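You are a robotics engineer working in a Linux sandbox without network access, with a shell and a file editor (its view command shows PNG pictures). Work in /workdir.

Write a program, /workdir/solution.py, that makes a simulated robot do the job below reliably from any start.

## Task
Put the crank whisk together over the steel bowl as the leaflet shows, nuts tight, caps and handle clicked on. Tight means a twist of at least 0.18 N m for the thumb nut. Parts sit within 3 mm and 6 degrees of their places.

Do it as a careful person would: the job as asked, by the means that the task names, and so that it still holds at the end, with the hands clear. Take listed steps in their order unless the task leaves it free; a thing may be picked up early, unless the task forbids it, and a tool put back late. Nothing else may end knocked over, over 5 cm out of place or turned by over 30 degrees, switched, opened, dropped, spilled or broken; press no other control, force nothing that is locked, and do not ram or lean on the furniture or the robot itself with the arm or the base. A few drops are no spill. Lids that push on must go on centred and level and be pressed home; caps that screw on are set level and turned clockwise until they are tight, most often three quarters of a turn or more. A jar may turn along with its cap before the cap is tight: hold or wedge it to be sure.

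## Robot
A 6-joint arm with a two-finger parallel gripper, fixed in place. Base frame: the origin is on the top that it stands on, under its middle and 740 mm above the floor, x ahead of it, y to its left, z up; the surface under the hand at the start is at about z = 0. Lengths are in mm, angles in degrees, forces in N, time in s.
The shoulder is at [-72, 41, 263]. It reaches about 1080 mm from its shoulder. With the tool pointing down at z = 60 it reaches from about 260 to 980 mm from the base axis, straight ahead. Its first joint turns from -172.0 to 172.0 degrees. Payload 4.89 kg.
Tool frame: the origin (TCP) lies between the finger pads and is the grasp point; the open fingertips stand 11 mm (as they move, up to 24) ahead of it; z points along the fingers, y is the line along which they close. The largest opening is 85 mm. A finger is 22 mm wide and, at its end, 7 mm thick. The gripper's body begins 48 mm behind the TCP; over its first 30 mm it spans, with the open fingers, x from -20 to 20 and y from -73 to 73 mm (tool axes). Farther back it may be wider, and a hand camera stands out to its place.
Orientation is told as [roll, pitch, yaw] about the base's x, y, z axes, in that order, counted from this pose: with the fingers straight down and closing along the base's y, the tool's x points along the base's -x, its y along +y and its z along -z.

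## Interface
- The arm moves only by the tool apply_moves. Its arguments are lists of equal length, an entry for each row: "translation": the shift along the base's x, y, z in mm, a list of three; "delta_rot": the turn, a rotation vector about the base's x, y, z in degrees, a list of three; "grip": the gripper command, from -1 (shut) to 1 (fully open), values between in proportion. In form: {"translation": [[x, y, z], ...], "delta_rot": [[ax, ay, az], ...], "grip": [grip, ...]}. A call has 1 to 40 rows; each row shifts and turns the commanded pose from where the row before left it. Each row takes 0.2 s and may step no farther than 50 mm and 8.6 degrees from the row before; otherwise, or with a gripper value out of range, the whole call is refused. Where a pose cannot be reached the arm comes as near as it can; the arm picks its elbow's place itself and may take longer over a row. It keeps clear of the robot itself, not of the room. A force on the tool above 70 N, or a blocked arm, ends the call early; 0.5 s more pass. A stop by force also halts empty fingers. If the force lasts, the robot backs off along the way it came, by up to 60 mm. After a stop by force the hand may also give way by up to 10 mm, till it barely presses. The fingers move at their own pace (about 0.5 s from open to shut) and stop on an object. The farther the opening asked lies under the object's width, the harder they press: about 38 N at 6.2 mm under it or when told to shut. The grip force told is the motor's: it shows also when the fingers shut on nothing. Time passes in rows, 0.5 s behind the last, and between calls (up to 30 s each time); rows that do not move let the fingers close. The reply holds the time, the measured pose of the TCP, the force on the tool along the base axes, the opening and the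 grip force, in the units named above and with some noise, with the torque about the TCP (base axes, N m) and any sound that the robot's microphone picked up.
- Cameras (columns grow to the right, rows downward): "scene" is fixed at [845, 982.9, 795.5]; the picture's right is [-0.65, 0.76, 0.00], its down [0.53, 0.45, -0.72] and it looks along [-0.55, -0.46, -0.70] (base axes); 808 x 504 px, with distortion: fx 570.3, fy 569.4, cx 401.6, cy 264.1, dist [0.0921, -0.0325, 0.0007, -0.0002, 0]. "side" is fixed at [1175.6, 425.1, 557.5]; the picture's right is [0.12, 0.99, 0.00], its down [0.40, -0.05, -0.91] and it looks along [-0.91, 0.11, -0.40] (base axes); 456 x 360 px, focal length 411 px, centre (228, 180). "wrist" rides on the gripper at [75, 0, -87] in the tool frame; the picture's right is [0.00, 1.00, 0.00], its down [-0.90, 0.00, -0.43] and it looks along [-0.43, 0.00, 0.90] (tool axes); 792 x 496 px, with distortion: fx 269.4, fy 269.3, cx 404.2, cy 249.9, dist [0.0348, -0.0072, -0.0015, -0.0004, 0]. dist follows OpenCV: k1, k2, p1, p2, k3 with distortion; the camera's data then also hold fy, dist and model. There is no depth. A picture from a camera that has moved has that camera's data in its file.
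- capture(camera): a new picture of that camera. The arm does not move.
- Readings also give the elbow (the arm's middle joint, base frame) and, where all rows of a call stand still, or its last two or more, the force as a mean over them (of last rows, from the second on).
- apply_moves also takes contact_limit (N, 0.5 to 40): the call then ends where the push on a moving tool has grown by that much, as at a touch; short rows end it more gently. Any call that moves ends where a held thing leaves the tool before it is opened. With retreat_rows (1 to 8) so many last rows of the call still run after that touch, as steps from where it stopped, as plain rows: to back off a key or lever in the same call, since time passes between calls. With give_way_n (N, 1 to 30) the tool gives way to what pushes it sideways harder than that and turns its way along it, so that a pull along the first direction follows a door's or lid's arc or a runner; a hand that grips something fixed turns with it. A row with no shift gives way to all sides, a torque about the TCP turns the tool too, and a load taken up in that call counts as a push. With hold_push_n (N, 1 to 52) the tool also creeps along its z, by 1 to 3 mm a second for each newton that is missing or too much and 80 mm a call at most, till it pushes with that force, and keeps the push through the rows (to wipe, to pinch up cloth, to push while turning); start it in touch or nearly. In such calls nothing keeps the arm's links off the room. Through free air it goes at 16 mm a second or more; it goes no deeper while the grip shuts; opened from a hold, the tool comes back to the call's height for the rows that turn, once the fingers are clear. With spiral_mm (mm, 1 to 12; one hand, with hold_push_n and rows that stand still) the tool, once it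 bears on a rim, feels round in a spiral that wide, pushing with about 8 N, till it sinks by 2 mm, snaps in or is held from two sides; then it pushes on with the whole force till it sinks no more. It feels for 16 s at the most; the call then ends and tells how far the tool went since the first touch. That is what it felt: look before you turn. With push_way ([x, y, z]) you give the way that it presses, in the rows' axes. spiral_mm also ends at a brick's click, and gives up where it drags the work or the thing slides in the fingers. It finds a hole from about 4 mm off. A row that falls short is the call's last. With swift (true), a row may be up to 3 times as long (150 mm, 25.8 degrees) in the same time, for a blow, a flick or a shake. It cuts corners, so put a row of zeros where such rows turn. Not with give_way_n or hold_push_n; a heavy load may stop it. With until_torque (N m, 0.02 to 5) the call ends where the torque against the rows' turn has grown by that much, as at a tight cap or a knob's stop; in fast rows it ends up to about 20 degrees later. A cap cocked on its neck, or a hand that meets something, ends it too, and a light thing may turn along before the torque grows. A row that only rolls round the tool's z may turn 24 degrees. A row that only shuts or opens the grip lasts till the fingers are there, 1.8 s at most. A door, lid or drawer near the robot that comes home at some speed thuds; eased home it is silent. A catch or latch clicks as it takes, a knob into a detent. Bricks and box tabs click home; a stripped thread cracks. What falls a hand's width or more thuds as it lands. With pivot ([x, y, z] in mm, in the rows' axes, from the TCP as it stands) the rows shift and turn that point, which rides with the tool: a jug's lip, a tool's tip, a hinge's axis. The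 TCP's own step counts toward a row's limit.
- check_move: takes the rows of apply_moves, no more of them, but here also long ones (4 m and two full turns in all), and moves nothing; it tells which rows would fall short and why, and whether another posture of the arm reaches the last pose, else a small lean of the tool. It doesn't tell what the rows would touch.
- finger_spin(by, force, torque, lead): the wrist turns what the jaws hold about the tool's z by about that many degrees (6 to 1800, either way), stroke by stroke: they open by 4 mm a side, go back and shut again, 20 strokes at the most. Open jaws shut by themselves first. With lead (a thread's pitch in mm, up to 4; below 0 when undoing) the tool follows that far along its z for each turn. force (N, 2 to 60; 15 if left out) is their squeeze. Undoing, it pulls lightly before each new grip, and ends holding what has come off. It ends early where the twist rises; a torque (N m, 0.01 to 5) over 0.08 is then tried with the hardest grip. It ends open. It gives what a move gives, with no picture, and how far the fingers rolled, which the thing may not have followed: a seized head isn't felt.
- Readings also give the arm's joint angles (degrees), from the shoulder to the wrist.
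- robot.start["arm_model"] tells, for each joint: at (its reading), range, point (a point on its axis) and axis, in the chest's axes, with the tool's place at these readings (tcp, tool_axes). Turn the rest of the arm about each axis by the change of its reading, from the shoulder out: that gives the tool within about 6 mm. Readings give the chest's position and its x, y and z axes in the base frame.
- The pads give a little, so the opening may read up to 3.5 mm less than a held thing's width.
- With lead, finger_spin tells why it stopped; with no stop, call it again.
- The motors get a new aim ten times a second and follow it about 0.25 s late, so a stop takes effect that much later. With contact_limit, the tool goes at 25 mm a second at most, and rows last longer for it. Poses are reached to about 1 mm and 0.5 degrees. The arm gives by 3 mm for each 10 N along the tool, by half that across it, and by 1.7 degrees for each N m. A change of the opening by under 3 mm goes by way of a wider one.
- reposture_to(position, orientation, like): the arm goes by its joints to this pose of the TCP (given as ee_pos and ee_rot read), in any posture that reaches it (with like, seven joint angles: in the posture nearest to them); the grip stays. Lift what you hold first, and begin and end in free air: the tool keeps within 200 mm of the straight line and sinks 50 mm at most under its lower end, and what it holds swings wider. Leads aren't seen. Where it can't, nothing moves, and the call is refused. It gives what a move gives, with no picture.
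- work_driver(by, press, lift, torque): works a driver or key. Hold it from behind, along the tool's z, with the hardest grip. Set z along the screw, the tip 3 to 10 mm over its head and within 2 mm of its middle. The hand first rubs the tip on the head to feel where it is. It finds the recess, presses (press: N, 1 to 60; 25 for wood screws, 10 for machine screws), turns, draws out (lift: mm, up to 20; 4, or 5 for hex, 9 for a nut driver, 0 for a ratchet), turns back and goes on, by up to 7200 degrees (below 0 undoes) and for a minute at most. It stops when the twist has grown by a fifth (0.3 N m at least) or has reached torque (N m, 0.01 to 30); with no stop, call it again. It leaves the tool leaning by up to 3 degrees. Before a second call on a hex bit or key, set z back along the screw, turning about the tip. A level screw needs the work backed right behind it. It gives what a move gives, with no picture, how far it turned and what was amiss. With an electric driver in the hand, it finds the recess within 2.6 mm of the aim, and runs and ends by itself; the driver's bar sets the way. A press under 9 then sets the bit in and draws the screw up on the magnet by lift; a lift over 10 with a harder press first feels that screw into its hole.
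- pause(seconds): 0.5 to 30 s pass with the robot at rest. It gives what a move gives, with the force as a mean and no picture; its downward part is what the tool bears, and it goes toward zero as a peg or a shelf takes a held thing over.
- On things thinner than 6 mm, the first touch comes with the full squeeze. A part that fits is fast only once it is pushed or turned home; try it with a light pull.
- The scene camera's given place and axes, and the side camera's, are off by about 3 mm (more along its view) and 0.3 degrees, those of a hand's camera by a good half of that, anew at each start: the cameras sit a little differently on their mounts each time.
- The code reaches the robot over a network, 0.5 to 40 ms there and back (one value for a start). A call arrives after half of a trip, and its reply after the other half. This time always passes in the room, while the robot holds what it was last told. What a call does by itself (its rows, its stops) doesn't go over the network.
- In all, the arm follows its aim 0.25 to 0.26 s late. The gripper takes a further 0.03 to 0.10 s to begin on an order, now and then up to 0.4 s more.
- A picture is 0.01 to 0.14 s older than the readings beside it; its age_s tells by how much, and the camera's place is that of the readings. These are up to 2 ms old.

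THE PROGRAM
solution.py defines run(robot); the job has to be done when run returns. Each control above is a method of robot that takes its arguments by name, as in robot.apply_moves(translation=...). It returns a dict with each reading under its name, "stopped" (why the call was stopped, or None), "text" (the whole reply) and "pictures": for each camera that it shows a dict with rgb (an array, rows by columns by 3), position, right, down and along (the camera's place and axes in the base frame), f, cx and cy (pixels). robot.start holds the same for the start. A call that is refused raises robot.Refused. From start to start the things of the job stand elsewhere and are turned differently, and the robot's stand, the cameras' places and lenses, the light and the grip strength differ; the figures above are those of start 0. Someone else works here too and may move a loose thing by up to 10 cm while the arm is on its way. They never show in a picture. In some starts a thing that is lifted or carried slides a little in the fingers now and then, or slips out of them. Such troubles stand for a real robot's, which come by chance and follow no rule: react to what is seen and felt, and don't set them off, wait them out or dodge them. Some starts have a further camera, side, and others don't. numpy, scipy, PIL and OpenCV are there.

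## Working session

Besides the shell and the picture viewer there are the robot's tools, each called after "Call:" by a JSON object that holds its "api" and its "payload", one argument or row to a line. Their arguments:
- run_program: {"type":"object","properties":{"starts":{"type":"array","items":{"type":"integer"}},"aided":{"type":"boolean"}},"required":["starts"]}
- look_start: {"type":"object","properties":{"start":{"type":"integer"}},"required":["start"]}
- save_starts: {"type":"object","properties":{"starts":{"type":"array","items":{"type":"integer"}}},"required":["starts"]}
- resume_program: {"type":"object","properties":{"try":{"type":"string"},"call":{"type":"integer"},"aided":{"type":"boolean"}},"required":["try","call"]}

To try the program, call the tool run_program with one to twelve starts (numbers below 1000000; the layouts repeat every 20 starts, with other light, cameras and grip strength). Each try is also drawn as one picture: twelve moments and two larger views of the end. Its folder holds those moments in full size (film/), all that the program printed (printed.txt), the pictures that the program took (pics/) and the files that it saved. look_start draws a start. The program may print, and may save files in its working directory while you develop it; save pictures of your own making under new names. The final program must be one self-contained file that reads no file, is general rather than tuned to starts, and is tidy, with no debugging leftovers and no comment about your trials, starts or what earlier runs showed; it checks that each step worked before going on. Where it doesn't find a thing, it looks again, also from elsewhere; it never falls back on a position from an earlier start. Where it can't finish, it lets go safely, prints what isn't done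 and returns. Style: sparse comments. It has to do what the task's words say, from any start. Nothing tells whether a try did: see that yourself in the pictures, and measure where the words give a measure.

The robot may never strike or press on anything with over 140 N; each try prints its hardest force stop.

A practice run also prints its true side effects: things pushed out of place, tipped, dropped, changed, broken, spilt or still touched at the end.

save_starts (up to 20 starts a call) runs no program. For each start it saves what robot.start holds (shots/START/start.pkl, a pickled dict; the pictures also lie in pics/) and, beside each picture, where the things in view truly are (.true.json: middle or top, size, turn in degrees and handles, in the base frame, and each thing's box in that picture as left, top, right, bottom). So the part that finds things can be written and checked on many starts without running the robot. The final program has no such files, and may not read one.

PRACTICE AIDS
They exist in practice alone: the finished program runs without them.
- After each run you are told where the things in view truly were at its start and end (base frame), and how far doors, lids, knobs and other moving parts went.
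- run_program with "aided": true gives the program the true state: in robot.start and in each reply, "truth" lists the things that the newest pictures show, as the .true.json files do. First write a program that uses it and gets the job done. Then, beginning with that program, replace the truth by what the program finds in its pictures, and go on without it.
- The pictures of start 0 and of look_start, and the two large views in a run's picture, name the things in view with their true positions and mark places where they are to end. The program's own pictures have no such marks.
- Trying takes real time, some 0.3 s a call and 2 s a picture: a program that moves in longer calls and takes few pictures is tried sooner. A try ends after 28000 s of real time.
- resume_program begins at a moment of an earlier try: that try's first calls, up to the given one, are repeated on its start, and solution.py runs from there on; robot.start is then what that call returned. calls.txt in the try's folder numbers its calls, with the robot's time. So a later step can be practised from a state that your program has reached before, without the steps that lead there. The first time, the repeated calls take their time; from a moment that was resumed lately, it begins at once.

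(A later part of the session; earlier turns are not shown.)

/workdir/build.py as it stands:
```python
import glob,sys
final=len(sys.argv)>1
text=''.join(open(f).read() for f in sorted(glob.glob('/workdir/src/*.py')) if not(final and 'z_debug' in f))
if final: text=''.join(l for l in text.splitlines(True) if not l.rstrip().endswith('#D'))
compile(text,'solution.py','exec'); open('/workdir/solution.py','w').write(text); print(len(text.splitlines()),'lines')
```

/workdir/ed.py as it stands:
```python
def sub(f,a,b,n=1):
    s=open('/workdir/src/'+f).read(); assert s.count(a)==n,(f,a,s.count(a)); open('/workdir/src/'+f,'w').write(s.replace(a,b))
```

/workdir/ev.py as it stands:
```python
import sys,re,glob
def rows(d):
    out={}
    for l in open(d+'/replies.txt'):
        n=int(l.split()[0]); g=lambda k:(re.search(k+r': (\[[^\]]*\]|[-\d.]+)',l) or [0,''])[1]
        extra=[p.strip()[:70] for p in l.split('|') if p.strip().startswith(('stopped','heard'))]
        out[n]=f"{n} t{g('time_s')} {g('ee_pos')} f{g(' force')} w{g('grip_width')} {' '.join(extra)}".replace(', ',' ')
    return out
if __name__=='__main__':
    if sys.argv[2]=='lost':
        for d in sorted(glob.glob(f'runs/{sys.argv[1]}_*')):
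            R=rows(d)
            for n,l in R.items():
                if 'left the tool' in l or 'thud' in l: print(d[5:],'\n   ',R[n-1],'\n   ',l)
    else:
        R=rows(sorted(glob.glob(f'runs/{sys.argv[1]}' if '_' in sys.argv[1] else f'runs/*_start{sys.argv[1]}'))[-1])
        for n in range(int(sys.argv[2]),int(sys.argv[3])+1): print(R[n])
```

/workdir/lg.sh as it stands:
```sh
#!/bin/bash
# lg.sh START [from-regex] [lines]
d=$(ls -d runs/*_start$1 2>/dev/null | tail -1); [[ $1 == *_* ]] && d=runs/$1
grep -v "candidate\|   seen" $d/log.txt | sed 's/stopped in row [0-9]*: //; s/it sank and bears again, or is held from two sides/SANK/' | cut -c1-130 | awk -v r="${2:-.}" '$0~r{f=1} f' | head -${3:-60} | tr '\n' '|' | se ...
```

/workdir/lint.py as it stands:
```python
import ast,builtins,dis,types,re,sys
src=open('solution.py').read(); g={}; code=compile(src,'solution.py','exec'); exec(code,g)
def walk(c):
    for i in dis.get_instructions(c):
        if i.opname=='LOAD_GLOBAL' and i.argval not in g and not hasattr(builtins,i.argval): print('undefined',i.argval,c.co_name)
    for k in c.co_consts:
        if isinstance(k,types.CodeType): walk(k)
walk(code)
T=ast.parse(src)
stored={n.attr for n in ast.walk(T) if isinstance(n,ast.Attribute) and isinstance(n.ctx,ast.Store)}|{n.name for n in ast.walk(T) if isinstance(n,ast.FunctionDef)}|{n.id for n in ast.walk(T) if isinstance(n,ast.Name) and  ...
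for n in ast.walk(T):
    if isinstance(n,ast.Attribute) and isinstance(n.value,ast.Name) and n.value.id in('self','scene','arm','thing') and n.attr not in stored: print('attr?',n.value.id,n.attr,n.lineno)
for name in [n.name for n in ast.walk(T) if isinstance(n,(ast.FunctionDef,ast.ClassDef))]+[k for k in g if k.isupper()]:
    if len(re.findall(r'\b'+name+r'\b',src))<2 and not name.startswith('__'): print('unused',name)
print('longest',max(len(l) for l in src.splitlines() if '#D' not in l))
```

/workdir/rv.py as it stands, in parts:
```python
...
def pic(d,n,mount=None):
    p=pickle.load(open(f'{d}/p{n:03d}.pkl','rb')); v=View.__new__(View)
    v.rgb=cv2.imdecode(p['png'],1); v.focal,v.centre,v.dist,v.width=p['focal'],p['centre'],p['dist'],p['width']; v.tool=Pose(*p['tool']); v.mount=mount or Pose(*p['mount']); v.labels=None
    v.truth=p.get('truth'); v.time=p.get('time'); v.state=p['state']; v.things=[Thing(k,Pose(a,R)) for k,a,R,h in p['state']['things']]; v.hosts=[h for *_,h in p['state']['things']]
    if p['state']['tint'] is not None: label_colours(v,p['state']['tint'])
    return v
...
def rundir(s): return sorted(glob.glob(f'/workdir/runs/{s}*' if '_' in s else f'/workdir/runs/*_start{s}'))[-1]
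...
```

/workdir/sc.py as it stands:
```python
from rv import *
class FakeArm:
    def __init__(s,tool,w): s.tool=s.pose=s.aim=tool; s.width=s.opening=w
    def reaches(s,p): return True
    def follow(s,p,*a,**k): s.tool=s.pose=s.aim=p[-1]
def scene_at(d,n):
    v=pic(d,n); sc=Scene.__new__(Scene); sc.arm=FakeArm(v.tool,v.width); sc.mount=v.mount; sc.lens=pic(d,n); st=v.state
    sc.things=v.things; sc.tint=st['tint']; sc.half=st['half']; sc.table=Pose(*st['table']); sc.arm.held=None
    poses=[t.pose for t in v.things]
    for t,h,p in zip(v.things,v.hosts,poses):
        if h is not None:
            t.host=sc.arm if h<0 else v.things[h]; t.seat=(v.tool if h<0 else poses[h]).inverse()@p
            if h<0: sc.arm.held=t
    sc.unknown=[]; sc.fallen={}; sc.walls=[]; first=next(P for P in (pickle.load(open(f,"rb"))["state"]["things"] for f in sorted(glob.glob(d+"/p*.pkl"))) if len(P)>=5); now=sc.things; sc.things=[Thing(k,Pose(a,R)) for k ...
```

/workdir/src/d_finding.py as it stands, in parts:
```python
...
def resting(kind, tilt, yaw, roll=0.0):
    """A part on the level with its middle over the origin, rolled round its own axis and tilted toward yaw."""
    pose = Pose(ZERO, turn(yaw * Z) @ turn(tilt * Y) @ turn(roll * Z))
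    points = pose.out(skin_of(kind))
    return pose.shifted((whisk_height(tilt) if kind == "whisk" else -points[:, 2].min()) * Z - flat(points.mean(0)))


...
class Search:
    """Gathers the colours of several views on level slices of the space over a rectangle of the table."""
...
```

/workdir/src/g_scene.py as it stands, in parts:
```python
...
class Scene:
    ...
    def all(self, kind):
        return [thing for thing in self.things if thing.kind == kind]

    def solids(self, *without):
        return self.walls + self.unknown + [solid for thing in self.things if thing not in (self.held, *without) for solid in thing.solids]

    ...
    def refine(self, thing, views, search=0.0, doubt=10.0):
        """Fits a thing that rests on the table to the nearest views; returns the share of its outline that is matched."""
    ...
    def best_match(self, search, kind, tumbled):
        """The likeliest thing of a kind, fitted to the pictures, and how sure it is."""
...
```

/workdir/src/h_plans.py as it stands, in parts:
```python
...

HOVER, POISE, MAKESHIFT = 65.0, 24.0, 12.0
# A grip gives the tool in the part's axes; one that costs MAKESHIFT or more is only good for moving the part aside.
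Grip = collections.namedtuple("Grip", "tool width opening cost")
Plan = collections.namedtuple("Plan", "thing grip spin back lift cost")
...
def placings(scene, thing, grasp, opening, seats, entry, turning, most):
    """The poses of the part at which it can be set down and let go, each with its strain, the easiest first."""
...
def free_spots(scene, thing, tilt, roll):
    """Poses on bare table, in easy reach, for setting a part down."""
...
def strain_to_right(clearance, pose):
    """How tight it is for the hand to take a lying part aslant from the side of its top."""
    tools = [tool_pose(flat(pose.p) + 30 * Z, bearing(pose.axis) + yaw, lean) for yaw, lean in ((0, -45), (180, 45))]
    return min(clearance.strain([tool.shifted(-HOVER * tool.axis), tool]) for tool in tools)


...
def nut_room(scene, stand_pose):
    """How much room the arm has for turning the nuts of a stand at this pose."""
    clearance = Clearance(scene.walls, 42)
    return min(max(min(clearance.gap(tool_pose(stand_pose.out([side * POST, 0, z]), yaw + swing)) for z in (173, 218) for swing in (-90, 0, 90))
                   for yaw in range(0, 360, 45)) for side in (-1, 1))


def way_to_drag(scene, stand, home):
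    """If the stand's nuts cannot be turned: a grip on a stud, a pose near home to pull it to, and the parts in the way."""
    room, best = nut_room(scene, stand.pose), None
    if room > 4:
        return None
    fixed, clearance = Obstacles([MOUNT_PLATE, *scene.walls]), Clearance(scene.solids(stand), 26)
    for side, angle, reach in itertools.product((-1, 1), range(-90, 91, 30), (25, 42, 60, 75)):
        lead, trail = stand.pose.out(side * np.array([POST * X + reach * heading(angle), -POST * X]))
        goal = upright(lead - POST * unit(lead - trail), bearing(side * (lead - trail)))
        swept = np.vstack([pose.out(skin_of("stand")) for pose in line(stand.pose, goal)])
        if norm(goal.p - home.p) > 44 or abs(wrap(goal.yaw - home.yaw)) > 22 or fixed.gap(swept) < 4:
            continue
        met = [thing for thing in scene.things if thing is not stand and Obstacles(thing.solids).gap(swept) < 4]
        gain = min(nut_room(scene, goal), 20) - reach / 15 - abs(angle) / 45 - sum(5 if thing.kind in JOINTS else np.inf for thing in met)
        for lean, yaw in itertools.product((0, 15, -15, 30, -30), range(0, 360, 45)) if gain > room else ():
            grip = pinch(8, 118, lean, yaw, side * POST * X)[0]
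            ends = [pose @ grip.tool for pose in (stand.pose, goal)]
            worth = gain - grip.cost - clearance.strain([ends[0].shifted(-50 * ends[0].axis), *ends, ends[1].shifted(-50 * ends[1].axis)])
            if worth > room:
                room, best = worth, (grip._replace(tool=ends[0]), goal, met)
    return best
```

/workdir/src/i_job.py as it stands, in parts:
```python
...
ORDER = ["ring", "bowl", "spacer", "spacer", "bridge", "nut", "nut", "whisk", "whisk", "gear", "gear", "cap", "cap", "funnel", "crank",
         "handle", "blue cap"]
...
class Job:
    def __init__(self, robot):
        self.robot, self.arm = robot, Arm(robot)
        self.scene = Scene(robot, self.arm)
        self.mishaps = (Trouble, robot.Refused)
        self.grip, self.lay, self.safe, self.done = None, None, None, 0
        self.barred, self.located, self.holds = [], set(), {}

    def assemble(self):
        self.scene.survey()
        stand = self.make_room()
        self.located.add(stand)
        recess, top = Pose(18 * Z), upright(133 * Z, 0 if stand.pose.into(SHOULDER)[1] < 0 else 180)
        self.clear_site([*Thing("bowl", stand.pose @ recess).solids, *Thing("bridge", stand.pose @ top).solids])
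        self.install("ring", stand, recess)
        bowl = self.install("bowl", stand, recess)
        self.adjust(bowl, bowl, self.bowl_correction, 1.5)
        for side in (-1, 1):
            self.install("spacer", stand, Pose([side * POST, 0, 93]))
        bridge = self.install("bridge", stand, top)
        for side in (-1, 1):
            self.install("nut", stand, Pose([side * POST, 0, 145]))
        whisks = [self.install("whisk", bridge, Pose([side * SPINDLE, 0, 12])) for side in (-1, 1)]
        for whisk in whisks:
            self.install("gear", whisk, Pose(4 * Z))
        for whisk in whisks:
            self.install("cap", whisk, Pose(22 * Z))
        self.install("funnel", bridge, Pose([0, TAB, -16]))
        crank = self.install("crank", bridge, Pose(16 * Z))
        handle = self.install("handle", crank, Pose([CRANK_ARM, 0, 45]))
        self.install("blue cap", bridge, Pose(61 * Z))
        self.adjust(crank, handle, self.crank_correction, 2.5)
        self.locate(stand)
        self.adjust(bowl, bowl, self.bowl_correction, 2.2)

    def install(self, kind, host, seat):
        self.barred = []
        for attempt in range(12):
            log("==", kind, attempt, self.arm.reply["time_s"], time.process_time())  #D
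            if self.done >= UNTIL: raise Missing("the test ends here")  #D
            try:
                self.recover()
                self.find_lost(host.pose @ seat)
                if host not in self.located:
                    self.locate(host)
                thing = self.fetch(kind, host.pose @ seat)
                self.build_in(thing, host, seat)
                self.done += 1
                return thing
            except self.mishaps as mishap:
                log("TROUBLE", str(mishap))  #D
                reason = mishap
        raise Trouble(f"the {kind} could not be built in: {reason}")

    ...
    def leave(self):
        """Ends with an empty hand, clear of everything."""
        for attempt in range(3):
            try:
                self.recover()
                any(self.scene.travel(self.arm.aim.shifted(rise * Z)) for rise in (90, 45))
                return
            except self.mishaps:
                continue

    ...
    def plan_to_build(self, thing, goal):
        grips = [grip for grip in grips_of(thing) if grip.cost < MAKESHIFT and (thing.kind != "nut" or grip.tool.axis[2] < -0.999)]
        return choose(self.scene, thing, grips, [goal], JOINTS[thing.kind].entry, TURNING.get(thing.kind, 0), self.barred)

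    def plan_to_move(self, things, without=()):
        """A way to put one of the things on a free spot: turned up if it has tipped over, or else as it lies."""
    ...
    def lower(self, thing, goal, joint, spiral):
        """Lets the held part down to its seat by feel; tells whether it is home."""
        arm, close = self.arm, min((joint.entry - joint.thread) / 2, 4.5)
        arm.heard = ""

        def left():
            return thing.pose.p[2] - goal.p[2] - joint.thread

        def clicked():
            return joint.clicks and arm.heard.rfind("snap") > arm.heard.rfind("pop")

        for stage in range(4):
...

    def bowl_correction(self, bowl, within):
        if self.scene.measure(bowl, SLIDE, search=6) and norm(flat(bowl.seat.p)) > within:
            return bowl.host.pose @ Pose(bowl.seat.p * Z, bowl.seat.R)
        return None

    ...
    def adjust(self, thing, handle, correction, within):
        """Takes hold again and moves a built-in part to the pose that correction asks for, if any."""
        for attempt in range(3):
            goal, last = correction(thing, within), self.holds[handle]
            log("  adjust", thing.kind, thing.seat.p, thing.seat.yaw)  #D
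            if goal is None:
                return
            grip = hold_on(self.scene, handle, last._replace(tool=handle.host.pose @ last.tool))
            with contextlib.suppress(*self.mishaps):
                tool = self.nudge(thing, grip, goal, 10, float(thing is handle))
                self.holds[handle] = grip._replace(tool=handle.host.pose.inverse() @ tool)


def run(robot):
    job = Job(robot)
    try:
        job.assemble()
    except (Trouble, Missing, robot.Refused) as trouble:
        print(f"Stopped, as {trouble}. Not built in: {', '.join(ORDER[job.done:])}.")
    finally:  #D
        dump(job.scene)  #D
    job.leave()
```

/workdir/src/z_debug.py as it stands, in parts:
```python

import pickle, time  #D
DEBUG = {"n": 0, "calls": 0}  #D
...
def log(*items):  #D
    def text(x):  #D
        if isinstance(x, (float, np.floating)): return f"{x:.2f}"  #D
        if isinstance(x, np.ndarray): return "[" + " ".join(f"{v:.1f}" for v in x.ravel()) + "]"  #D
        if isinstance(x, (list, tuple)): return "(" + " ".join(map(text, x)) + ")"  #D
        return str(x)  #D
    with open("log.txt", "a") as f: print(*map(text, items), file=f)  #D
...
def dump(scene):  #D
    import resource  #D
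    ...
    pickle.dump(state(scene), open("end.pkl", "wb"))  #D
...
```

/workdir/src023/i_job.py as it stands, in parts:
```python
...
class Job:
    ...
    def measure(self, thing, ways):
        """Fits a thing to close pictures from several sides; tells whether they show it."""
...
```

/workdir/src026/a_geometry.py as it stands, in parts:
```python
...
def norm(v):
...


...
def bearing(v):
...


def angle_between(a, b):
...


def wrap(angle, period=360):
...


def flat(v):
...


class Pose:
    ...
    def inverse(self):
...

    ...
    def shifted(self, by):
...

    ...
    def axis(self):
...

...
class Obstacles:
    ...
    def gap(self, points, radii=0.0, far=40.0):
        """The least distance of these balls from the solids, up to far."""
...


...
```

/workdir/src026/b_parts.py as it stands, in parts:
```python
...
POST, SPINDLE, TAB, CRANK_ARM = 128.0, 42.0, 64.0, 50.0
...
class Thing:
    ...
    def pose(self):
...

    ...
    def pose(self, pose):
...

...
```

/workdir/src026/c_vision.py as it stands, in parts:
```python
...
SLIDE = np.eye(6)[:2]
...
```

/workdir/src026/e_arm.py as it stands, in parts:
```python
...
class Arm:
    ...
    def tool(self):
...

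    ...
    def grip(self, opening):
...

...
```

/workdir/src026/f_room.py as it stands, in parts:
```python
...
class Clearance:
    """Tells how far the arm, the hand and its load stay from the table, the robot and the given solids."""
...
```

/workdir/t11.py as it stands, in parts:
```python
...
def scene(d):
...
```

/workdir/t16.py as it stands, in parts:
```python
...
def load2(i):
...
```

```bash
cd /workdir && sed -n 36,44p src/c_vision.py && python3 - <<'E'
import re
s=open('src/d_finding.py').read()
s=re.sub(r'    def cluttered\(self\):\n(?:        .*\n)+\n','',s); open('src/d_finding.py','w').write(s)
s=open('src/c_vision.py').read()
s=re.sub(r'    def at_height\(self.*\n(?:        .*\n)+\n','',s); open('src/c_vision.py','w').write(s)
E
cat > t51.py <<'E'
from sc import *
import time
sc,v=scene_at(rundir('4'),107); J=Job.__new__(Job); J.scene=sc; J.barred=[]
t=[t for t in sc.all('nut') if t.host is None][0]; t.fell=True
print(t.pose.p,t.pose.tilt)
C=Clearance(sc.solids(t),45)
print('here',strain_to_right(C,t.pose))
t0=time.time(); spots=free_spots(sc,t,90,0); print(time.time()-t0)
print([(s.p.round().tolist(),round(bearing(s.axis)),round(strain_to_right(C,s),2)) for s in spots])
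pl=J.plan_to_move([t]); print(pl.cost,angle_between(pl.grip.tool.axis,-Z))
for s in spots[:3]:
    t.pose=s.shifted(-10*Z); pl=J.plan_to_move([t]); print(pl.cost,angle_between(pl.grip.tool.axis,-Z), len(placings(sc,t,pl.grip.tool,pl.grip.width+10,free_spots(sc,t,0,0),0,0,2)))
print('whisk')
sc,v=scene_at(rundir('16'),150); J.scene=sc
t=[t for t in sc.all('whisk') if t.host is None][0]
t.pose=Pose(flat(t.pose.p)+22*Z,resting('whisk',129,bearing(t.pose.axis)).R)
views=[pic(rundir('16'),n) for n in (147,148,149)]
from dev import Search
for q in views: print(sc.refine(t,[q],8),t.pose.p,t.pose.tilt)
pl=J.plan_to_move([t]); print(pl.cost,angle_between(pl.grip.tool.axis,-Z),pl.grip.width)
br=sc.all('bridge')[0]
print(J.plan_to_build(t,br.pose@Pose([SPINDLE,0,12])))
sc.things.remove(t); sc.fallen['whisk']=t.pose.axis
S=Search(views,Pose(flat(t.pose.p)),(250,250),sc.things)
import dev; dev.log=print
b,sure=sc.best_match(S,'whisk',True); print(b.pose.p,b.pose.tilt,sure)
E
python3 t51.py
```

```text
        return unit(np.c_[plain[:, 0], np.ones(len(plain))] @ self.camera.R.T).reshape(*pixels.shape[:-1], 3)

    def at_height(self, pixels, z):
        rays, eye = self.rays(pixels), self.camera.p
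        return eye + rays * ((z - eye[2]) / np.minimum(rays[..., 2], -1e-3))[..., None]

    def shows(self, points, solids=(), border=3):
        uv = self.project(points)
        inside = ((uv > border) & (uv < np.array(self.rgb.shape[1::-1]) - 1 - border)).all(-1)
[379.37 416.7   14.68] 90.0
here inf
0.1290745735168457
[([332.0, 377.0, 24.0], -37, np.float64(0.51)), ([339.0, 380.0, 24.0], -97, np.float64(0.76)), ([330.0, 473.0, 24.0], -31, np.float64(0.57)), ([337.0, 477.0, 24.0], -91, np.float64(0.57)), ([234.0, 425.0, 24.0], -23, np.float64(0.51)), ([240.0, 429.0, 24.0], -83, np.float64(0.79))]
13.066916116118051 90.0
16.643470321153004 59.99999999999999 2
16.59455252332075 60.00000000000001 2
16.517328346070254 59.99999999999999 2
whisk
0.2142638904750565 [426.17 468.4   22.  ] 129.0
0.3471849618622204 [427.09 474.49  22.  ] 129.0
0.6476526896705468 [424.77 483.54  22.  ] 129.0
13.145209364836017 90.0 7
None
   whisk 128.6083880005967 22.125806937615952 0.6941975612808939 0.6881248510639075
  candidate whisk [424.72 483.85  22.  ] 129.0 0.635 0.6881248510639075
[424.72 483.85  22.  ] 129.0 1.511249702127815
```

```bash
cd /workdir && python3 - <<'E'
from ed import sub
sub('i_job.py','''        self.install("ring", stand, recess)
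        bowl = self.install("bowl", stand, recess)
        self.adjust(bowl, bowl, self.bowl_correction, 1.5)
''','''        ring = self.install("ring", stand, recess)
        self.adjust(ring, ring, self.centring, 1.8)
        bowl = self.install("bowl", stand, recess)
        self.adjust(bowl, bowl, self.centring, 1.5)
''')
sub('i_job.py','''self.adjust(bowl, bowl, self.bowl_correction, 2.2)''','''self.adjust(bowl, bowl, self.centring, 2.2)''')
sub('i_job.py','''    def bowl_correction(self, bowl, within):
        if self.scene.measure(bowl, SLIDE, search=6) and norm(flat(bowl.seat.p)) > within:
            return bowl.host.pose @ Pose(bowl.seat.p * Z, bowl.seat.R)
''','''    def centring(self, thing, within):
        if self.scene.measure(thing, SLIDE, search=8) and norm(flat(thing.seat.p)) > within:
            return thing.host.pose @ Pose(thing.seat.p * Z, thing.seat.R)
''')
sub('i_job.py','''        for attempt in range(3):
            goal, last = correction(thing, within), self.holds[handle]
            log("  adjust", thing.kind, thing.seat.p, thing.seat.yaw)  #D
            if goal is None:
                return
''','''        self.askew.discard(thing.kind)
        for attempt in range(5):
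            goal, last = correction(thing, within), self.holds[handle]
            log("  adjust", thing.kind, thing.seat.p, thing.seat.yaw)  #D
            if goal is None:
                return
''')
sub('i_job.py','''                self.holds[handle] = grip._replace(tool=handle.host.pose.inverse() @ tool)

''','''                self.holds[handle] = grip._replace(tool=handle.host.pose.inverse() @ tool)
        self.askew.add(thing.kind)

''')
sub('i_job.py','''self.barred, self.located, self.holds = [], set(), {}''','''self.barred, self.located, self.askew, self.holds = [], set(), set(), {}''')
sub('i_job.py','''        self.mishaps = (Trouble, robot.Refused)
''','''        self.mishaps = (Trouble, robot.Refused, ValueError, IndexError)  # the last two: a fit to poor pictures may break down
''')
sub('i_job.py','''                log("TROUBLE", str(mishap))  #D
''','''                log("TROUBLE", str(mishap), "" if isinstance(mishap, Trouble) else traceback.format_exc())  #D
''')
sub('z_debug.py','import pickle, time','import pickle, time, traceback')
sub('i_job.py','''    except (Trouble, Missing, robot.Refused) as trouble:
        print(f"Stopped, as {trouble}. Not built in: {', '.join(ORDER[job.done:])}.")
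''','''    except (Missing, *job.mishaps) as trouble:
        log("STOPPED", traceback.format_exc())  #D
        print(f"Stopped, as {trouble}. Not built in: {', '.join(ORDER[job.done:]) or 'nothing'}.")
''')
sub('i_job.py','''        dump(job.scene)  #D
    job.leave()
''','''        dump(job.scene)  #D
    job.leave()
    if job.askew:
        print(f"Not quite in its place: {', '.join(sorted(job.askew))}.")
''')
sub('i_job.py','''        arm, close = self.arm, min((joint.entry - joint.thread) / 2, 4.5)
''','''        arm, close = self.arm, 7 if thing.kind == "ring" else min((joint.entry - joint.thread) / 2, 4.5)
''')
sub('h_plans.py','''    room, best = nut_room(scene, stand.pose), None
    if room > 4:
        return None
''','''    def merit(pose):
        room = nut_room(scene, pose)
        return min(room, 20) - 25 * (room < 2) - 15 * (norm(pose.p - home.p) > LEEWAY)

    if nut_room(scene, stand.pose) > 4:
        return None
    least, best = merit(stand.pose), None
''')
sub('h_plans.py','''(25, 42, 60, 75)):''','''(25, 42, 60, 75, 90, 105)):''')
sub('h_plans.py','''        if norm(goal.p - home.p) > 44 or abs(wrap(goal.yaw - home.yaw)) > 22 or fixed.gap(swept) < 4:''','''        if abs(wrap(goal.yaw - home.yaw)) > 22 or fixed.gap(swept) < 4:''')
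sub('h_plans.py','''        gain = min(nut_room(scene, goal), 20) - reach / 15''','''        gain = merit(goal) - reach / 15''')
sub('h_plans.py','''if gain > room else ():''','''if gain > least else ():''')
sub('h_plans.py','''            if worth > room:
                room, best = worth,''','''            if worth > least:
                least, best = worth,''')
sub('h_plans.py','''HOVER, POISE, MAKESHIFT = 65.0, 24.0, 12.0
''','''HOVER, POISE, MAKESHIFT = 65.0, 24.0, 12.0
LEEWAY = 44.0  # how far from its place the stand may be left
''')
E
cat t34.py; cat t16.py | head -30
```

```text
from t16 import *
for i in (0,1,2,3,4,5,6,7,8,9,10,11,12,13,14,16,17,18):
    sc=load2(i); st=sc.all('stand')[0]; t0=time.process_time(); d=way_to_drag(sc,st,st.pose)
    print(i,round(nut_room(sc,st.pose),1),d and (d[0].tool.p,d[0].tool.axis,d[1].p-st.pose.p,d[1].yaw-st.pose.yaw,nut_room(sc,d[1])),round(time.process_time()-t0,1))
from t17 import *
import time
class FA:
    def __init__(s,tool): s.tool=s.pose=s.aim=tool; s.width=s.opening=85; s.held=None; s.n=0; s.reply=dict(stopped=None); s.lost=None
    def reaches(s,p): return True
    def grip(s,o): s.opening=o
    def follow(s,p,st,**k): s.path=[s.aim]+p; s.st=np.array(st); s.tool=s.pose=s.aim=p[-1]
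def load2(i):
    if i in (3,5,8,9,14,15,16,17,18,19):
        import sc as S
        d=S.rundir(str(i)); n=next(n for n in range(1,40) if len(pickle.load(open(f'{d}/p{n:03d}.pkl','rb'))['state']['things'])==20)
        sc=S.scene_at(d,n)[0]
    else: sc=load(i); sc.walls=[]; sc.unknown=[]; sc.raise_walls()
    sc.fallen={}; return sc
def walk(sc,routes=True):
    stand=sc.all('stand')[0]; out=[]; J=Job.__new__(Job); J.scene=sc; J.barred=[]; arm=sc.arm=FA(tool_pose(flat(stand.pose.p)+400*Z,bearing(stand.pose.p-SHOULDER))); paths=[]
    def go(goal,tag,op=None):
        t0=time.process_time(); ok=sc.travel(goal,op); dt=time.process_time()-t0
        if not ok: out.append(f'NOWAY-{tag}({dt:.0f}s)'); arm.aim=arm.tool=arm.pose=goal
        else:
            paths.append((tag,arm.held,arm.path))
            if arm.st.min()<12 or dt>3: out.append(f'[{tag} g{arm.st.min()/1.8:.0f} {dt:.0f}s]')
    def do(pl,seats,entry,turning=0):
        t=pl.thing; t.pose=t.pose@pl.spin; tool=t.pose@pl.grip.tool
        if routes: go(tool.shifted(pl.back),'to-'+t.kind[:3],pl.grip.opening)
        arm.tool=arm.pose=arm.aim=tool; t.hand_over(arm); arm.held=t; arm.width=pl.grip.width; arm.tool=arm.pose=arm.aim=tool.shifted(pl.lift[-1])
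        pose=placings(sc,t,pl.grip.tool,pl.grip.width+10,seats,entry,turning,8)[0][1]
        if routes: go(pose.shifted((entry+POISE)*Z)@t.seat.inverse(),'with-'+t.kind[:3])
        t.host=None; t.seat=pose; arm.held=None; arm.opening=arm.width=pl.grip.opening; tool=pose@pl.grip.tool
        arm.tool=arm.pose=arm.aim=tool.shifted(easiest_way_in(Clearance(sc.solids(t),arm.opening),tool,t)[1])
```

```bash
cd /workdir && cat > t34.py <<'E'
from t16 import *
for i in range(20):
    sc=load2(i); st=sc.all('stand')[0]; t0=time.process_time(); d=way_to_drag(sc,st,st.pose)
    if d or nut_room(sc,st.pose)<15: print(i,round(nut_room(sc,st.pose),1),d and (d[0].tool.p.round(),d[0].tool.axis.round(2),(d[1].p-st.pose.p).round(),round(d[1].yaw-st.pose.yaw),round(nut_room(sc,d[1])),[t.kind for t in d[2]]),round(time.process_time()-t0,1))
E
python3 t34.py; python3 - <<'E'
from PIL import Image
im=Image.open('/workdir/runs/027_start16/film.png'); print(im.size)
E
ls runs/027_start16/film | head -20
```

```text
10 -22.2 (array([490., 125., 142.]), array([ 0.,  0., -1.]), array([42.,  0.,  0.]), 0, 32, []) 20.0
15 -46.3 (array([ 266., -294.,  142.]), array([ 0.,  0., -1.]), array([103.,  23.,   0.]), 0, 12, ['bridge']) 24.1
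16 -31.1 (array([-88., 316., 144.]), array([ 0.19, -0.18, -0.97]), array([-24.,  19.,   0.]), -13, 23, ['bridge']) 24.0
19 -0.2 (array([548., 127., 142.]), array([ 0.,  0., -1.]), array([24.,  8.,  0.]), 0, 25, []) 26.3
(1280, 1000)
00_0s.png
01_27s.png
02_83s.png
03_157s.png
04_273s.png
05_374s.png
06_518s.png
07_664s.png
08_919s.png
09_1200s.png
10_1582s.png
11_1687s.png
```

View /workdir/runs/027_start16/film.png

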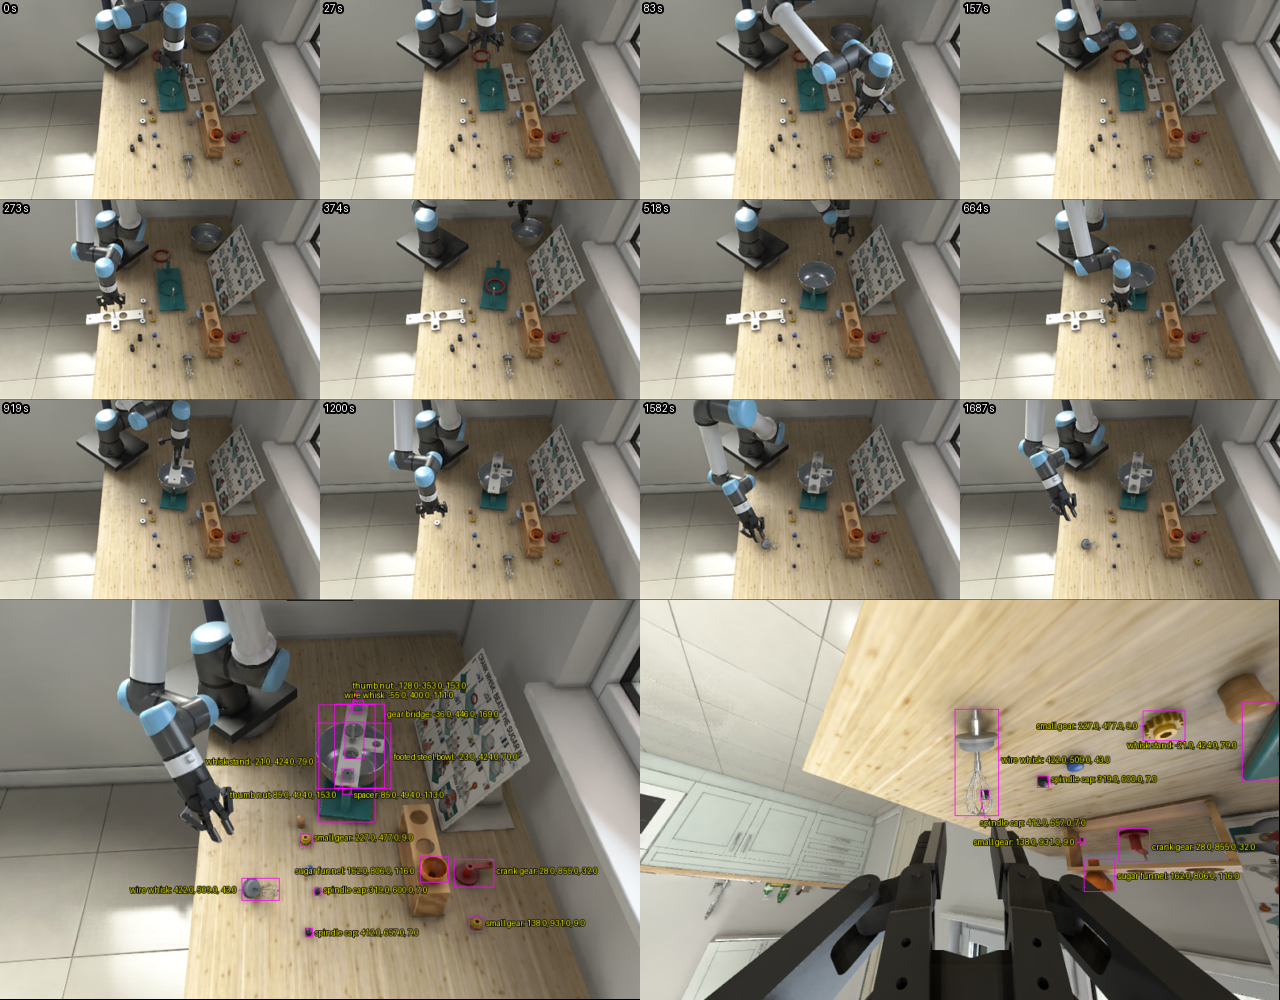

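```bash
cd /workdir && sed -i 's/^DROPS, UNTIL = .*/DROPS, UNTIL = [], 1  #D/' src/z_debug.py && python3 build.py && python3 lint.py
```

```text
2202 lines
longest 146
```

Call:
{"api": "run_program", "payload": {
  "starts": [15],
  "aided": true
}}

```text
start 15: the program ran to its end; ended at 412 s after 202 calls; force stops 0; side effects: none; picture: runs/028_start15/film.png
truly, at the start (base frame, mm): whisk stand middle [142.0, -324.0, 79.0], turned -166.0 degrees; bowl ring middle [211.0, -76.0, 6.0], turned -80.0 degrees; footed steel bowl middle [478.0, -17.0, 52.0], turned 173.0 degrees; gear bridge middle [447.0, -330.0, 37.0], turned -98.0 degrees; spacer middle [27.0, -616.0, 20.0], turned -123.0 degrees; wire whisk middle [311.0, -721.0, 22.0], turned -175.0 degrees; small gear middle [46.0, -497.0, 9.0], turned 39.0 degrees; spacer middle [109.0, -730.0, 20.0], turned 174.0 degrees; wire whisk middle [257.0, -843.0, 22.0], turned -5.0 degrees; small gear middle [83.0, -574.0, 9.0], turned -94.0 degrees; crank gear middle [44.0, -768.0, 32.0], turned 99.0 degrees; sugar funnel middle [437.0, -765.0, 116.0], turned -107.0 degrees; thumb nut middle [286.0, -488.0, 8.0], turned 87.0 degrees; spindle cap middle [254.0, -558.0, 7.0], turned -145.0 degrees; thumb nut middle [224.0, -704.0, 8.0], turned -140.0 degrees; spindle cap middle [302.0, -571.0, 7.0], turned 109.0 degrees
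truly, at the end (base frame, mm): whisk stand middle [158.0, -319.0, 79.0], turned -166.0 degrees; bowl ring middle [158.0, -318.0, 24.0], turned -127.0 degrees; footed steel bowl middle [478.0, -17.0, 52.0], turned 173.0 degrees; gear bridge middle [430.0, -423.0, 44.0], turned -139.0 degrees; spacer middle [27.0, -616.0, 20.0], turned -123.0 degrees; wire whisk middle [311.0, -721.0, 22.0], turned -175.0 degrees; small gear middle [46.0, -497.0, 9.0], turned 39.0 degrees; spacer middle [109.0, -730.0, 20.0], turned 174.0 degrees; wire whisk middle [257.0, -843.0, 22.0], turned -5.0 degrees; small gear middle [83.0, -574.0, 9.0], turned -94.0 degrees; crank gear middle [44.0, -768.0, 32.0], turned 99.0 degrees; sugar funnel middle [437.0, -765.0, 116.0], turned -107.0 degrees; thumb nut middle [286.0, -488.0, 8.0], turned 87.0 degrees; spindle cap middle [254.0, -558.0, 7.0], turned -145.0 degrees; thumb nut middle [224.0, -704.0, 8.0], turned -140.0 degrees; spindle cap middle [302.0, -571.0, 7.0], turned 109.0 degrees
Stopped, as the test ends here. Not built in: bowl, spacer, spacer, bridge, nut, nut, whisk, whisk, gear, gear, cap, cap, funnel, crank, handle, blue cap.
```

```bash
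cd /workdir && ./lg.sh 15 'drag' 90; python3 ev.py 15 1 400 | grep -i "stopped\|heard" | cut -c1-220 | head -20
```

```text
  drag [266.4 -293.7 142.3] [0 0 -1.0] [102.0 25.0 0] 0 1|plan bridge 0 0 41.50 62 1.13 ([0 0 40.0])|pic 23|confirm [419.4 -326.8 0] [0 0 0] 0.98|width 41.10 41.50|pic 24|held [0.2 0 0] 0.39|pic 25|in hand 0.94 0.48|pic 26|confirm [409.2 -369.2 0] [0.2 -0.1 0] 0.97|drag [266.4 -293.7 142.3] [0 0 -1.0] [102.0 25.0 0] 0 1|plan bridge 0 0 41.50 62 1.03 ([0 0 40.0])|pic 27|confirm [409.4 -369.3 0] [0.2 -0.1 0] 0.98|width 40.80 41.50|pic 28|held [0 0 0] 0.81|way 6|pic 29|in hand 0.12 0.81|pic 30|confirm [412.0 -405.6 0] [1.0 -2.6 0] 0.42|drag [266.4 -293.7 142.3] [0 0 -1.0] [102.0 25.0 0] 0 0|way 7.74|! call 50 the held thing left the tool|pic 31|pic 32|pic 33|measure stand [3.4 1.2 0] [0 0 0.1] 0.74 3|drag [269.7 -292.2 142.3] [0 0 -1.0] [101.9 25.2 0] 0 0|! call 59 the held thing left the tool|pic 34|pic 35|pic 36|measure stand [3.9 1.2 0] [0 0 0.1] 0.63 3|drag [273.6 -290.8 142.3] [0 0 -1.0] [101.9 25.4 0] 0 0|! call 68 the held thing left the tool|pic 37|pic 38|pic 39|measure stand [4.5 1.5 0] [0 0 0] 0.68 3|drag [278.2 -289.3 142.3] [0 0 -1.0] [101.9 25.3 0] 0 0|! call 79 the held thing left the tool|pic 40|pic 41|pic 42|measure stand [4.1 1.4 0] [0 0 0] 0.73 3|site blue cap None 1.44|site gear None 1.54|site nut None 3.90
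== ring 0 355.70 126.63|plan ring 0 30 12 30 6.99 ([0 0 40.0])|pic 43|confirm [210.9 -76.4 0] [0.2 -0.6 0] 0.75|width 10.20 12|pic 44|held [0.7 0 0.4] 0.51|way -7.24|pic 45|in hand 1.54 0.88|at [0.4 0.5 1.7] [0.5 1.0 -0.3]|at [0.3 0.3 1.3] [0.5 2.6 7.0]|pic 46|share 1|pic 47|pic 48|pic 49|measure ring [-0.3 0.6 0] [0 0 0] 0.58 3|adjust ring [0.1 -0.6 18.0] 160
== bowl 0 409.10 133.45|STOPPED Traceback (most recent call last):|File "solution.py", line 2142, in run|job.assemble()|~~~~~~~~~~~~^^|File "solution.py", line 1714, in assemble|bowl = self.install("bowl", stand, recess)|File "solution.py", line 1738, in install|if self.done >= UNTIL: raise Missing("the test ends here")  #D|^^^^^^^^^^^^^^^^^^^^^^^^^^^^^^^^^^^|<run_path>.Missing: the test ends here||END 409.10 133.45 295 MB|
50 t229.6 [289.0 -288.2 149.5] f[0.0 0.0 0.6] w0.1 stopped in row 17: the held thing left the tool; the commanded pose is
59 t267.0 [291.8 -287.4 151.5] f[-0.3 -0.3 0.6] w0.0 stopped in row 18: the held thing left the tool; the commanded pose is
68 t304.2 [296.2 -286.1 151.3] f[-1.4 -0.2 0.1] w0.1 stopped in row 17: the held thing left the tool; the commanded pose is
79 t342.7 [300.4 -284.8 150.3] f[0.6 -0.5 -0.3] w0.0 stopped in row 17: the held thing left the tool; the commanded pose isTraceback (most recent call last):
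  File "/workdir/ev.py", line 17, in <module>
    for n in range(int(sys.argv[2]),int(sys.argv[3])+1): print(R[n])
                                                               ~^^^
KeyError: 101
```

View /workdir/runs/028_start15/film.png

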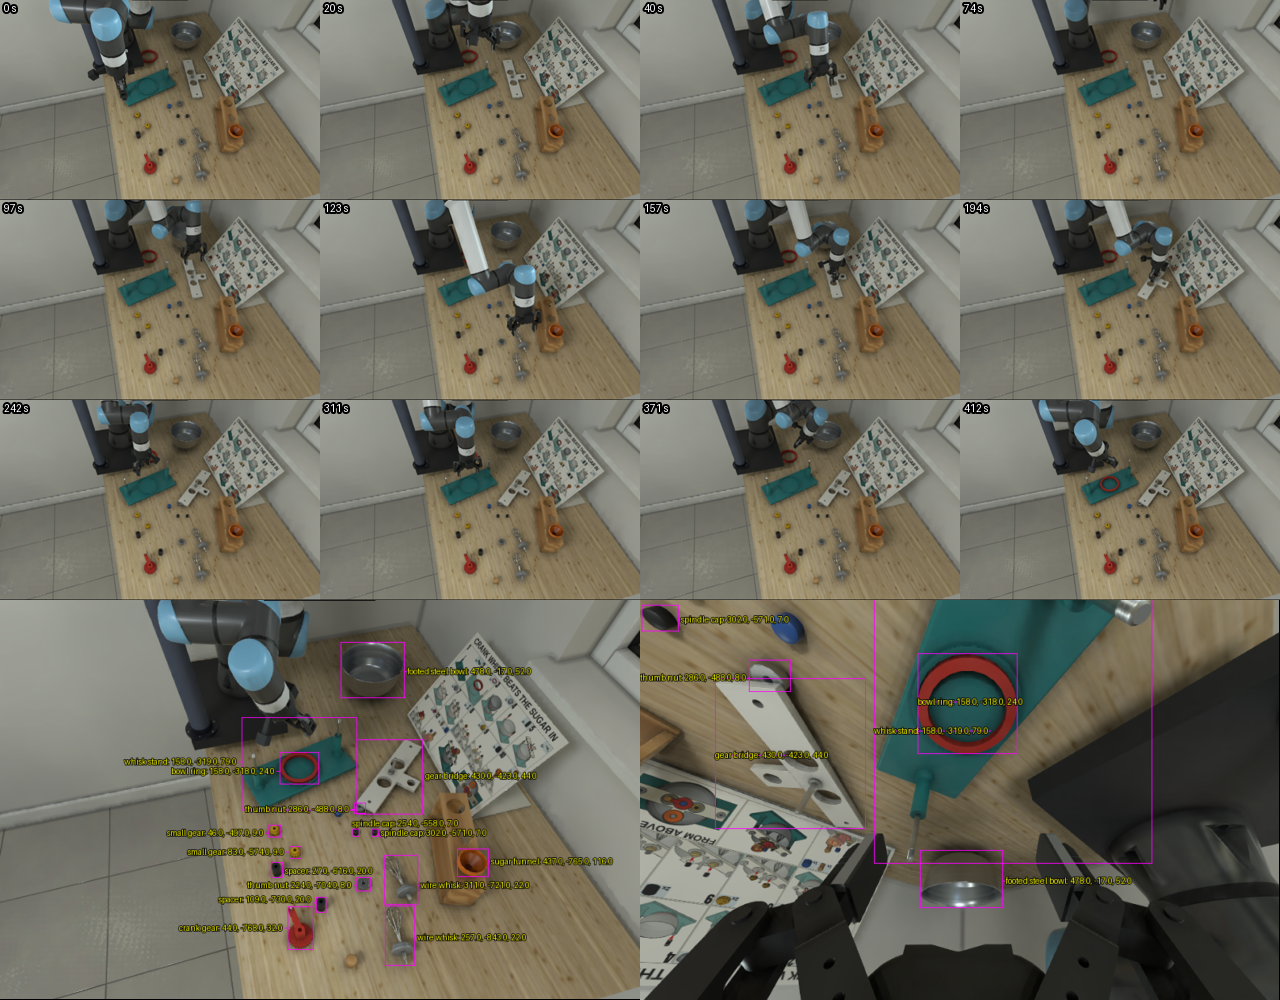

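```bash
cd /workdir && for s in 10 16 19; do ./lg.sh 027_start$s 'drag' 14 | cut -c1-420; done; python3 ev.py 15 46 51 | cut -c1-200; grep -n "drag" -A3 runs/027_start10/log.txt | head -8; python3 - <<'E'
import re
for d in ('027_start10','027_start19','027_start16','028_start15'):
    for l in open(f'/workdir/runs/{d}/replies.txt'):
        m=re.search(r'grip_width: (\S+)',l); f=re.search(r'force: (\[.*?\])',l); g=re.search(r'gripper_force: (\S+)',l); p=re.search(r'ee_pos: (\[.*?\])',l); r=re.search(r'ee_rot: (\[.*?\])',l); t=re.search(r'ft_torque: (\[.*?\])',l)
        if int(l.split()[0])<62 and 3<float(m[1])<9: print(d,l.split()[0],p[1],r[1],f[1],t[1],m[1],g[1])
E
```

```text
  drag [489.9 124.8 142.3] [0 0 -1.0] [42.0 0.3 0] 0 0|pic 23|pic 24|pic 25|measure stand [-5.1 -0.4 0] [0 0 0] 0.72 3|site spacer None 3.39|site nut None 1.05|site nut None 1.05|site cap None 3.55
== ring 0 228 119.54|plan ring 0 0 12 30 4.44 ([0 0 40.0])|pic 26|confirm [353.6 -62.8 0] [0.1 -0.3 0] 0.67|width 10.50 12|
  drag [-88.2 315.5 144.3] [0.2 -0.2 -1.0] [-24.4 19.0 0] -13.19 1|plan bridge 0 0 41.50 62 1.15 ([0 0 40.0])|pic 23|confirm [-119.4 460.1 0] [-0.1 0.7 0] 0.98|width 40.90 41.50|pic 24|held [0 0 0] 0.66|way 7.64|pic 25|in hand 0.38 0.86|pic 26|confirm [342.8 317.2 0] [0.3 -0.3 0] 0.96|drag [-88.2 315.5 144.3] [0.2 -0.2 -1.0] [-24.4 19.0 0] -13.19 0|way 7.44|
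  drag [548.4 126.9 142.3] [0 0 -1.0] [23.7 7.9 0] 0 0|pic 23|pic 24|pic 25|measure stand [-7.5 -1.9 0] [0 0 0.4] 0.70 3|site nut None 2.56
== ring 0 167.50 66.33|plan ring 0 8 12 30 5.77 ([0 0 40.0])|pic 26|confirm [166.9 202.5 0] [-0.3 -0.3 0] 0.68|width 12 12|pic 27|held [0.4 0 0.1] 0.48|pic 28|
46 t220.9 [265.8 -294.1 191.8] f[0.1 -0.2 -0.2] w25.7 
47 t224.0 [266.2 -294.1 141.6] f[-0.1 -0.1 -1.4] w25.7 
48 t224.8 [266.0 -293.8 142.3] f[-0.1 -0.2 -0.4] w25.7 
49 t225.7 [266.0 -293.7 142.0] f[-0.5 0.6 0.8] w8.0 
50 t229.6 [289.0 -288.2 149.5] f[0.0 0.0 0.6] w0.1 stopped in row 17: the held thing left the tool; the commanded pose is
51 t230.5 [288.1 -288.1 149.4] f[-0.6 -0.6 0.3] w25.8 
59:  drag [489.9 124.8 142.3] [0.0 0.0 -1.0] [42.0 0.3 0.0] 0.00 0
60-   pic 23
61-   pic 24
62-   pic 25
027_start10 30 [489.7, 124.4, 142.3] [0.1, 0.0, -89.9] [2.1, 0.0, -0.3] [0.01, 0.01, 0.01] 7.9 39.0
027_start10 31 [527.0, 124.0, 143.2] [-0.5, 0.0, -89.8] [-18.4, -1.4, 5.5] [0.07, 0.2, 0.01] 7.9 39.4
027_start10 55 [-110.8, 321.8, 102.3] [-11.3, -0.2, 59.9] [0.2, -0.1, -0.1] [0.12, 0.15, -0.01] 3.7 35.3
027_start10 56 [-111.0, 322.2, 142.8] [-11.7, -0.2, 59.9] [0.5, -0.3, -2.5] [0.18, 0.23, -0.01] 3.7 34.7
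027_start10 57 [415.1, 220.6, 155.5] [-11.6, -0.5, -9.5] [0.8, 0.0, -2.6] [0.25, -0.04, -0.03] 3.7 35.7
027_start10 58 [416.6, 221.3, 137.0] [-11.6, -0.2, -9.5] [-0.7, 0.2, -2.5] [0.28, -0.06, -0.01] 3.7 35.1
027_start10 59 [415.9, 220.7, 137.4] [-12.0, 0.2, -9.5] [-0.8, -0.5, -2.7] [0.26, -0.03, 0.02] 3.7 35.9
027_start10 60 [416.6, 220.7, 125.1] [-12.4, 0.2, -9.4] [1.5, 1.6, 1.4] [-0.02, 0.03, 0.11] 3.7 35.2
027_start10 61 [417.1, 220.9, 123.3] [-12.5, 0.2, -9.4] [3.0, 1.9, 2.0] [-0.04, 0.04, 0.07] 3.7 34.6
027_start19 26 [548.2, 126.4, 142.0] [0.0, -0.3, 18.4] [0.9, -2.4, 0.2] [-0.12, -0.07, 0.04] 8.1 35.7
027_start19 27 [566.1, 134.0, 143.3] [0.2, 0.9, 18.5] [-18.9, -3.1, 6.4] [-0.11, 0.41, -0.01] 8.1 36.2
027_start16 37 [-88.0, 315.2, 143.7] [0.2, 15.0, 135.6] [-1.0, -0.3, 0.0] [0.03, 0.01, 0.03] 8.0 42.3
027_start16 38 [-130.0, 356.3, 144.8] [0.3, 15.3, 122.4] [1.0, -9.4, 3.8] [-0.08, -0.04, -0.01] 8.0 41.8
027_start16 59 [-487.6, 249.9, 102.4] [-11.5, -0.3, 145.4] [0.0, -0.7, 0.1] [-0.23, 0.12, 0.01] 4.8 39.7
027_start16 60 [-487.6, 250.3, 142.5] [-12.0, -0.1, 145.4] [0.1, -0.5, -2.1] [-0.2, 0.14, -0.01] 4.8 39.8
027_start16 61 [-119.7, 418.8, 155.8] [-11.7, -0.3, 93.3] [-0.5, 0.5, -3.1] [-0.01, 0.28, 0.01] 4.8 39.6
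028_start15 49 [266.0, -293.7, 142.0] [-0.2, 0.2, -166.2] [-0.5, 0.6, 0.8] [0.02, 0.01, 0.02] 8.0 19.8
028_start15 58 [269.6, -292.1, 142.3] [0.1, -0.2, -166.2] [-0.6, -0.1, -0.6] [0.09, -0.02, 0.03] 8.3 19.7
```

```bash
cd /workdir && python3 - <<'E'
import re,glob,numpy as np
for d in sorted(glob.glob('/workdir/runs/02[3-8]_start*')):
    G=[]
    try:
        for l in open(f'{d}/replies.txt'):
            m=re.search(r'grip_width: (\S+)',l); g=re.search(r'gripper_force: (\S+)',l)
            if g and float(g[1])>8: G.append(float(g[1]))
    except FileNotFoundError: continue
    if G: print(d[-11:].replace('start',''),round(np.median(G)),end=' | ')
E
```

```text
/023_0 38 | /023_1 29 | 023_12 40 | 023_14 23 | /023_2 28 | /023_3 44 | /023_4 33 | /023_5 24 | /023_8 24 | /023_9 26 | 024_10 39 | /024_6 44 | /025_0 38 | /025_1 29 | 025_10 39 | 025_11 22 | 025_13 40 | 025_16 42 | 025_17 28 | 025_18 24 | /025_2 28 | /025_7 27 | /027_0 38 | 027_10 39 | 027_11 22 | 027_12 40 | 027_14 23 | 027_15 20 | 027_16 42 | 027_19 36 | /027_3 44 | /027_4 33 | 028_15 20 | 
```

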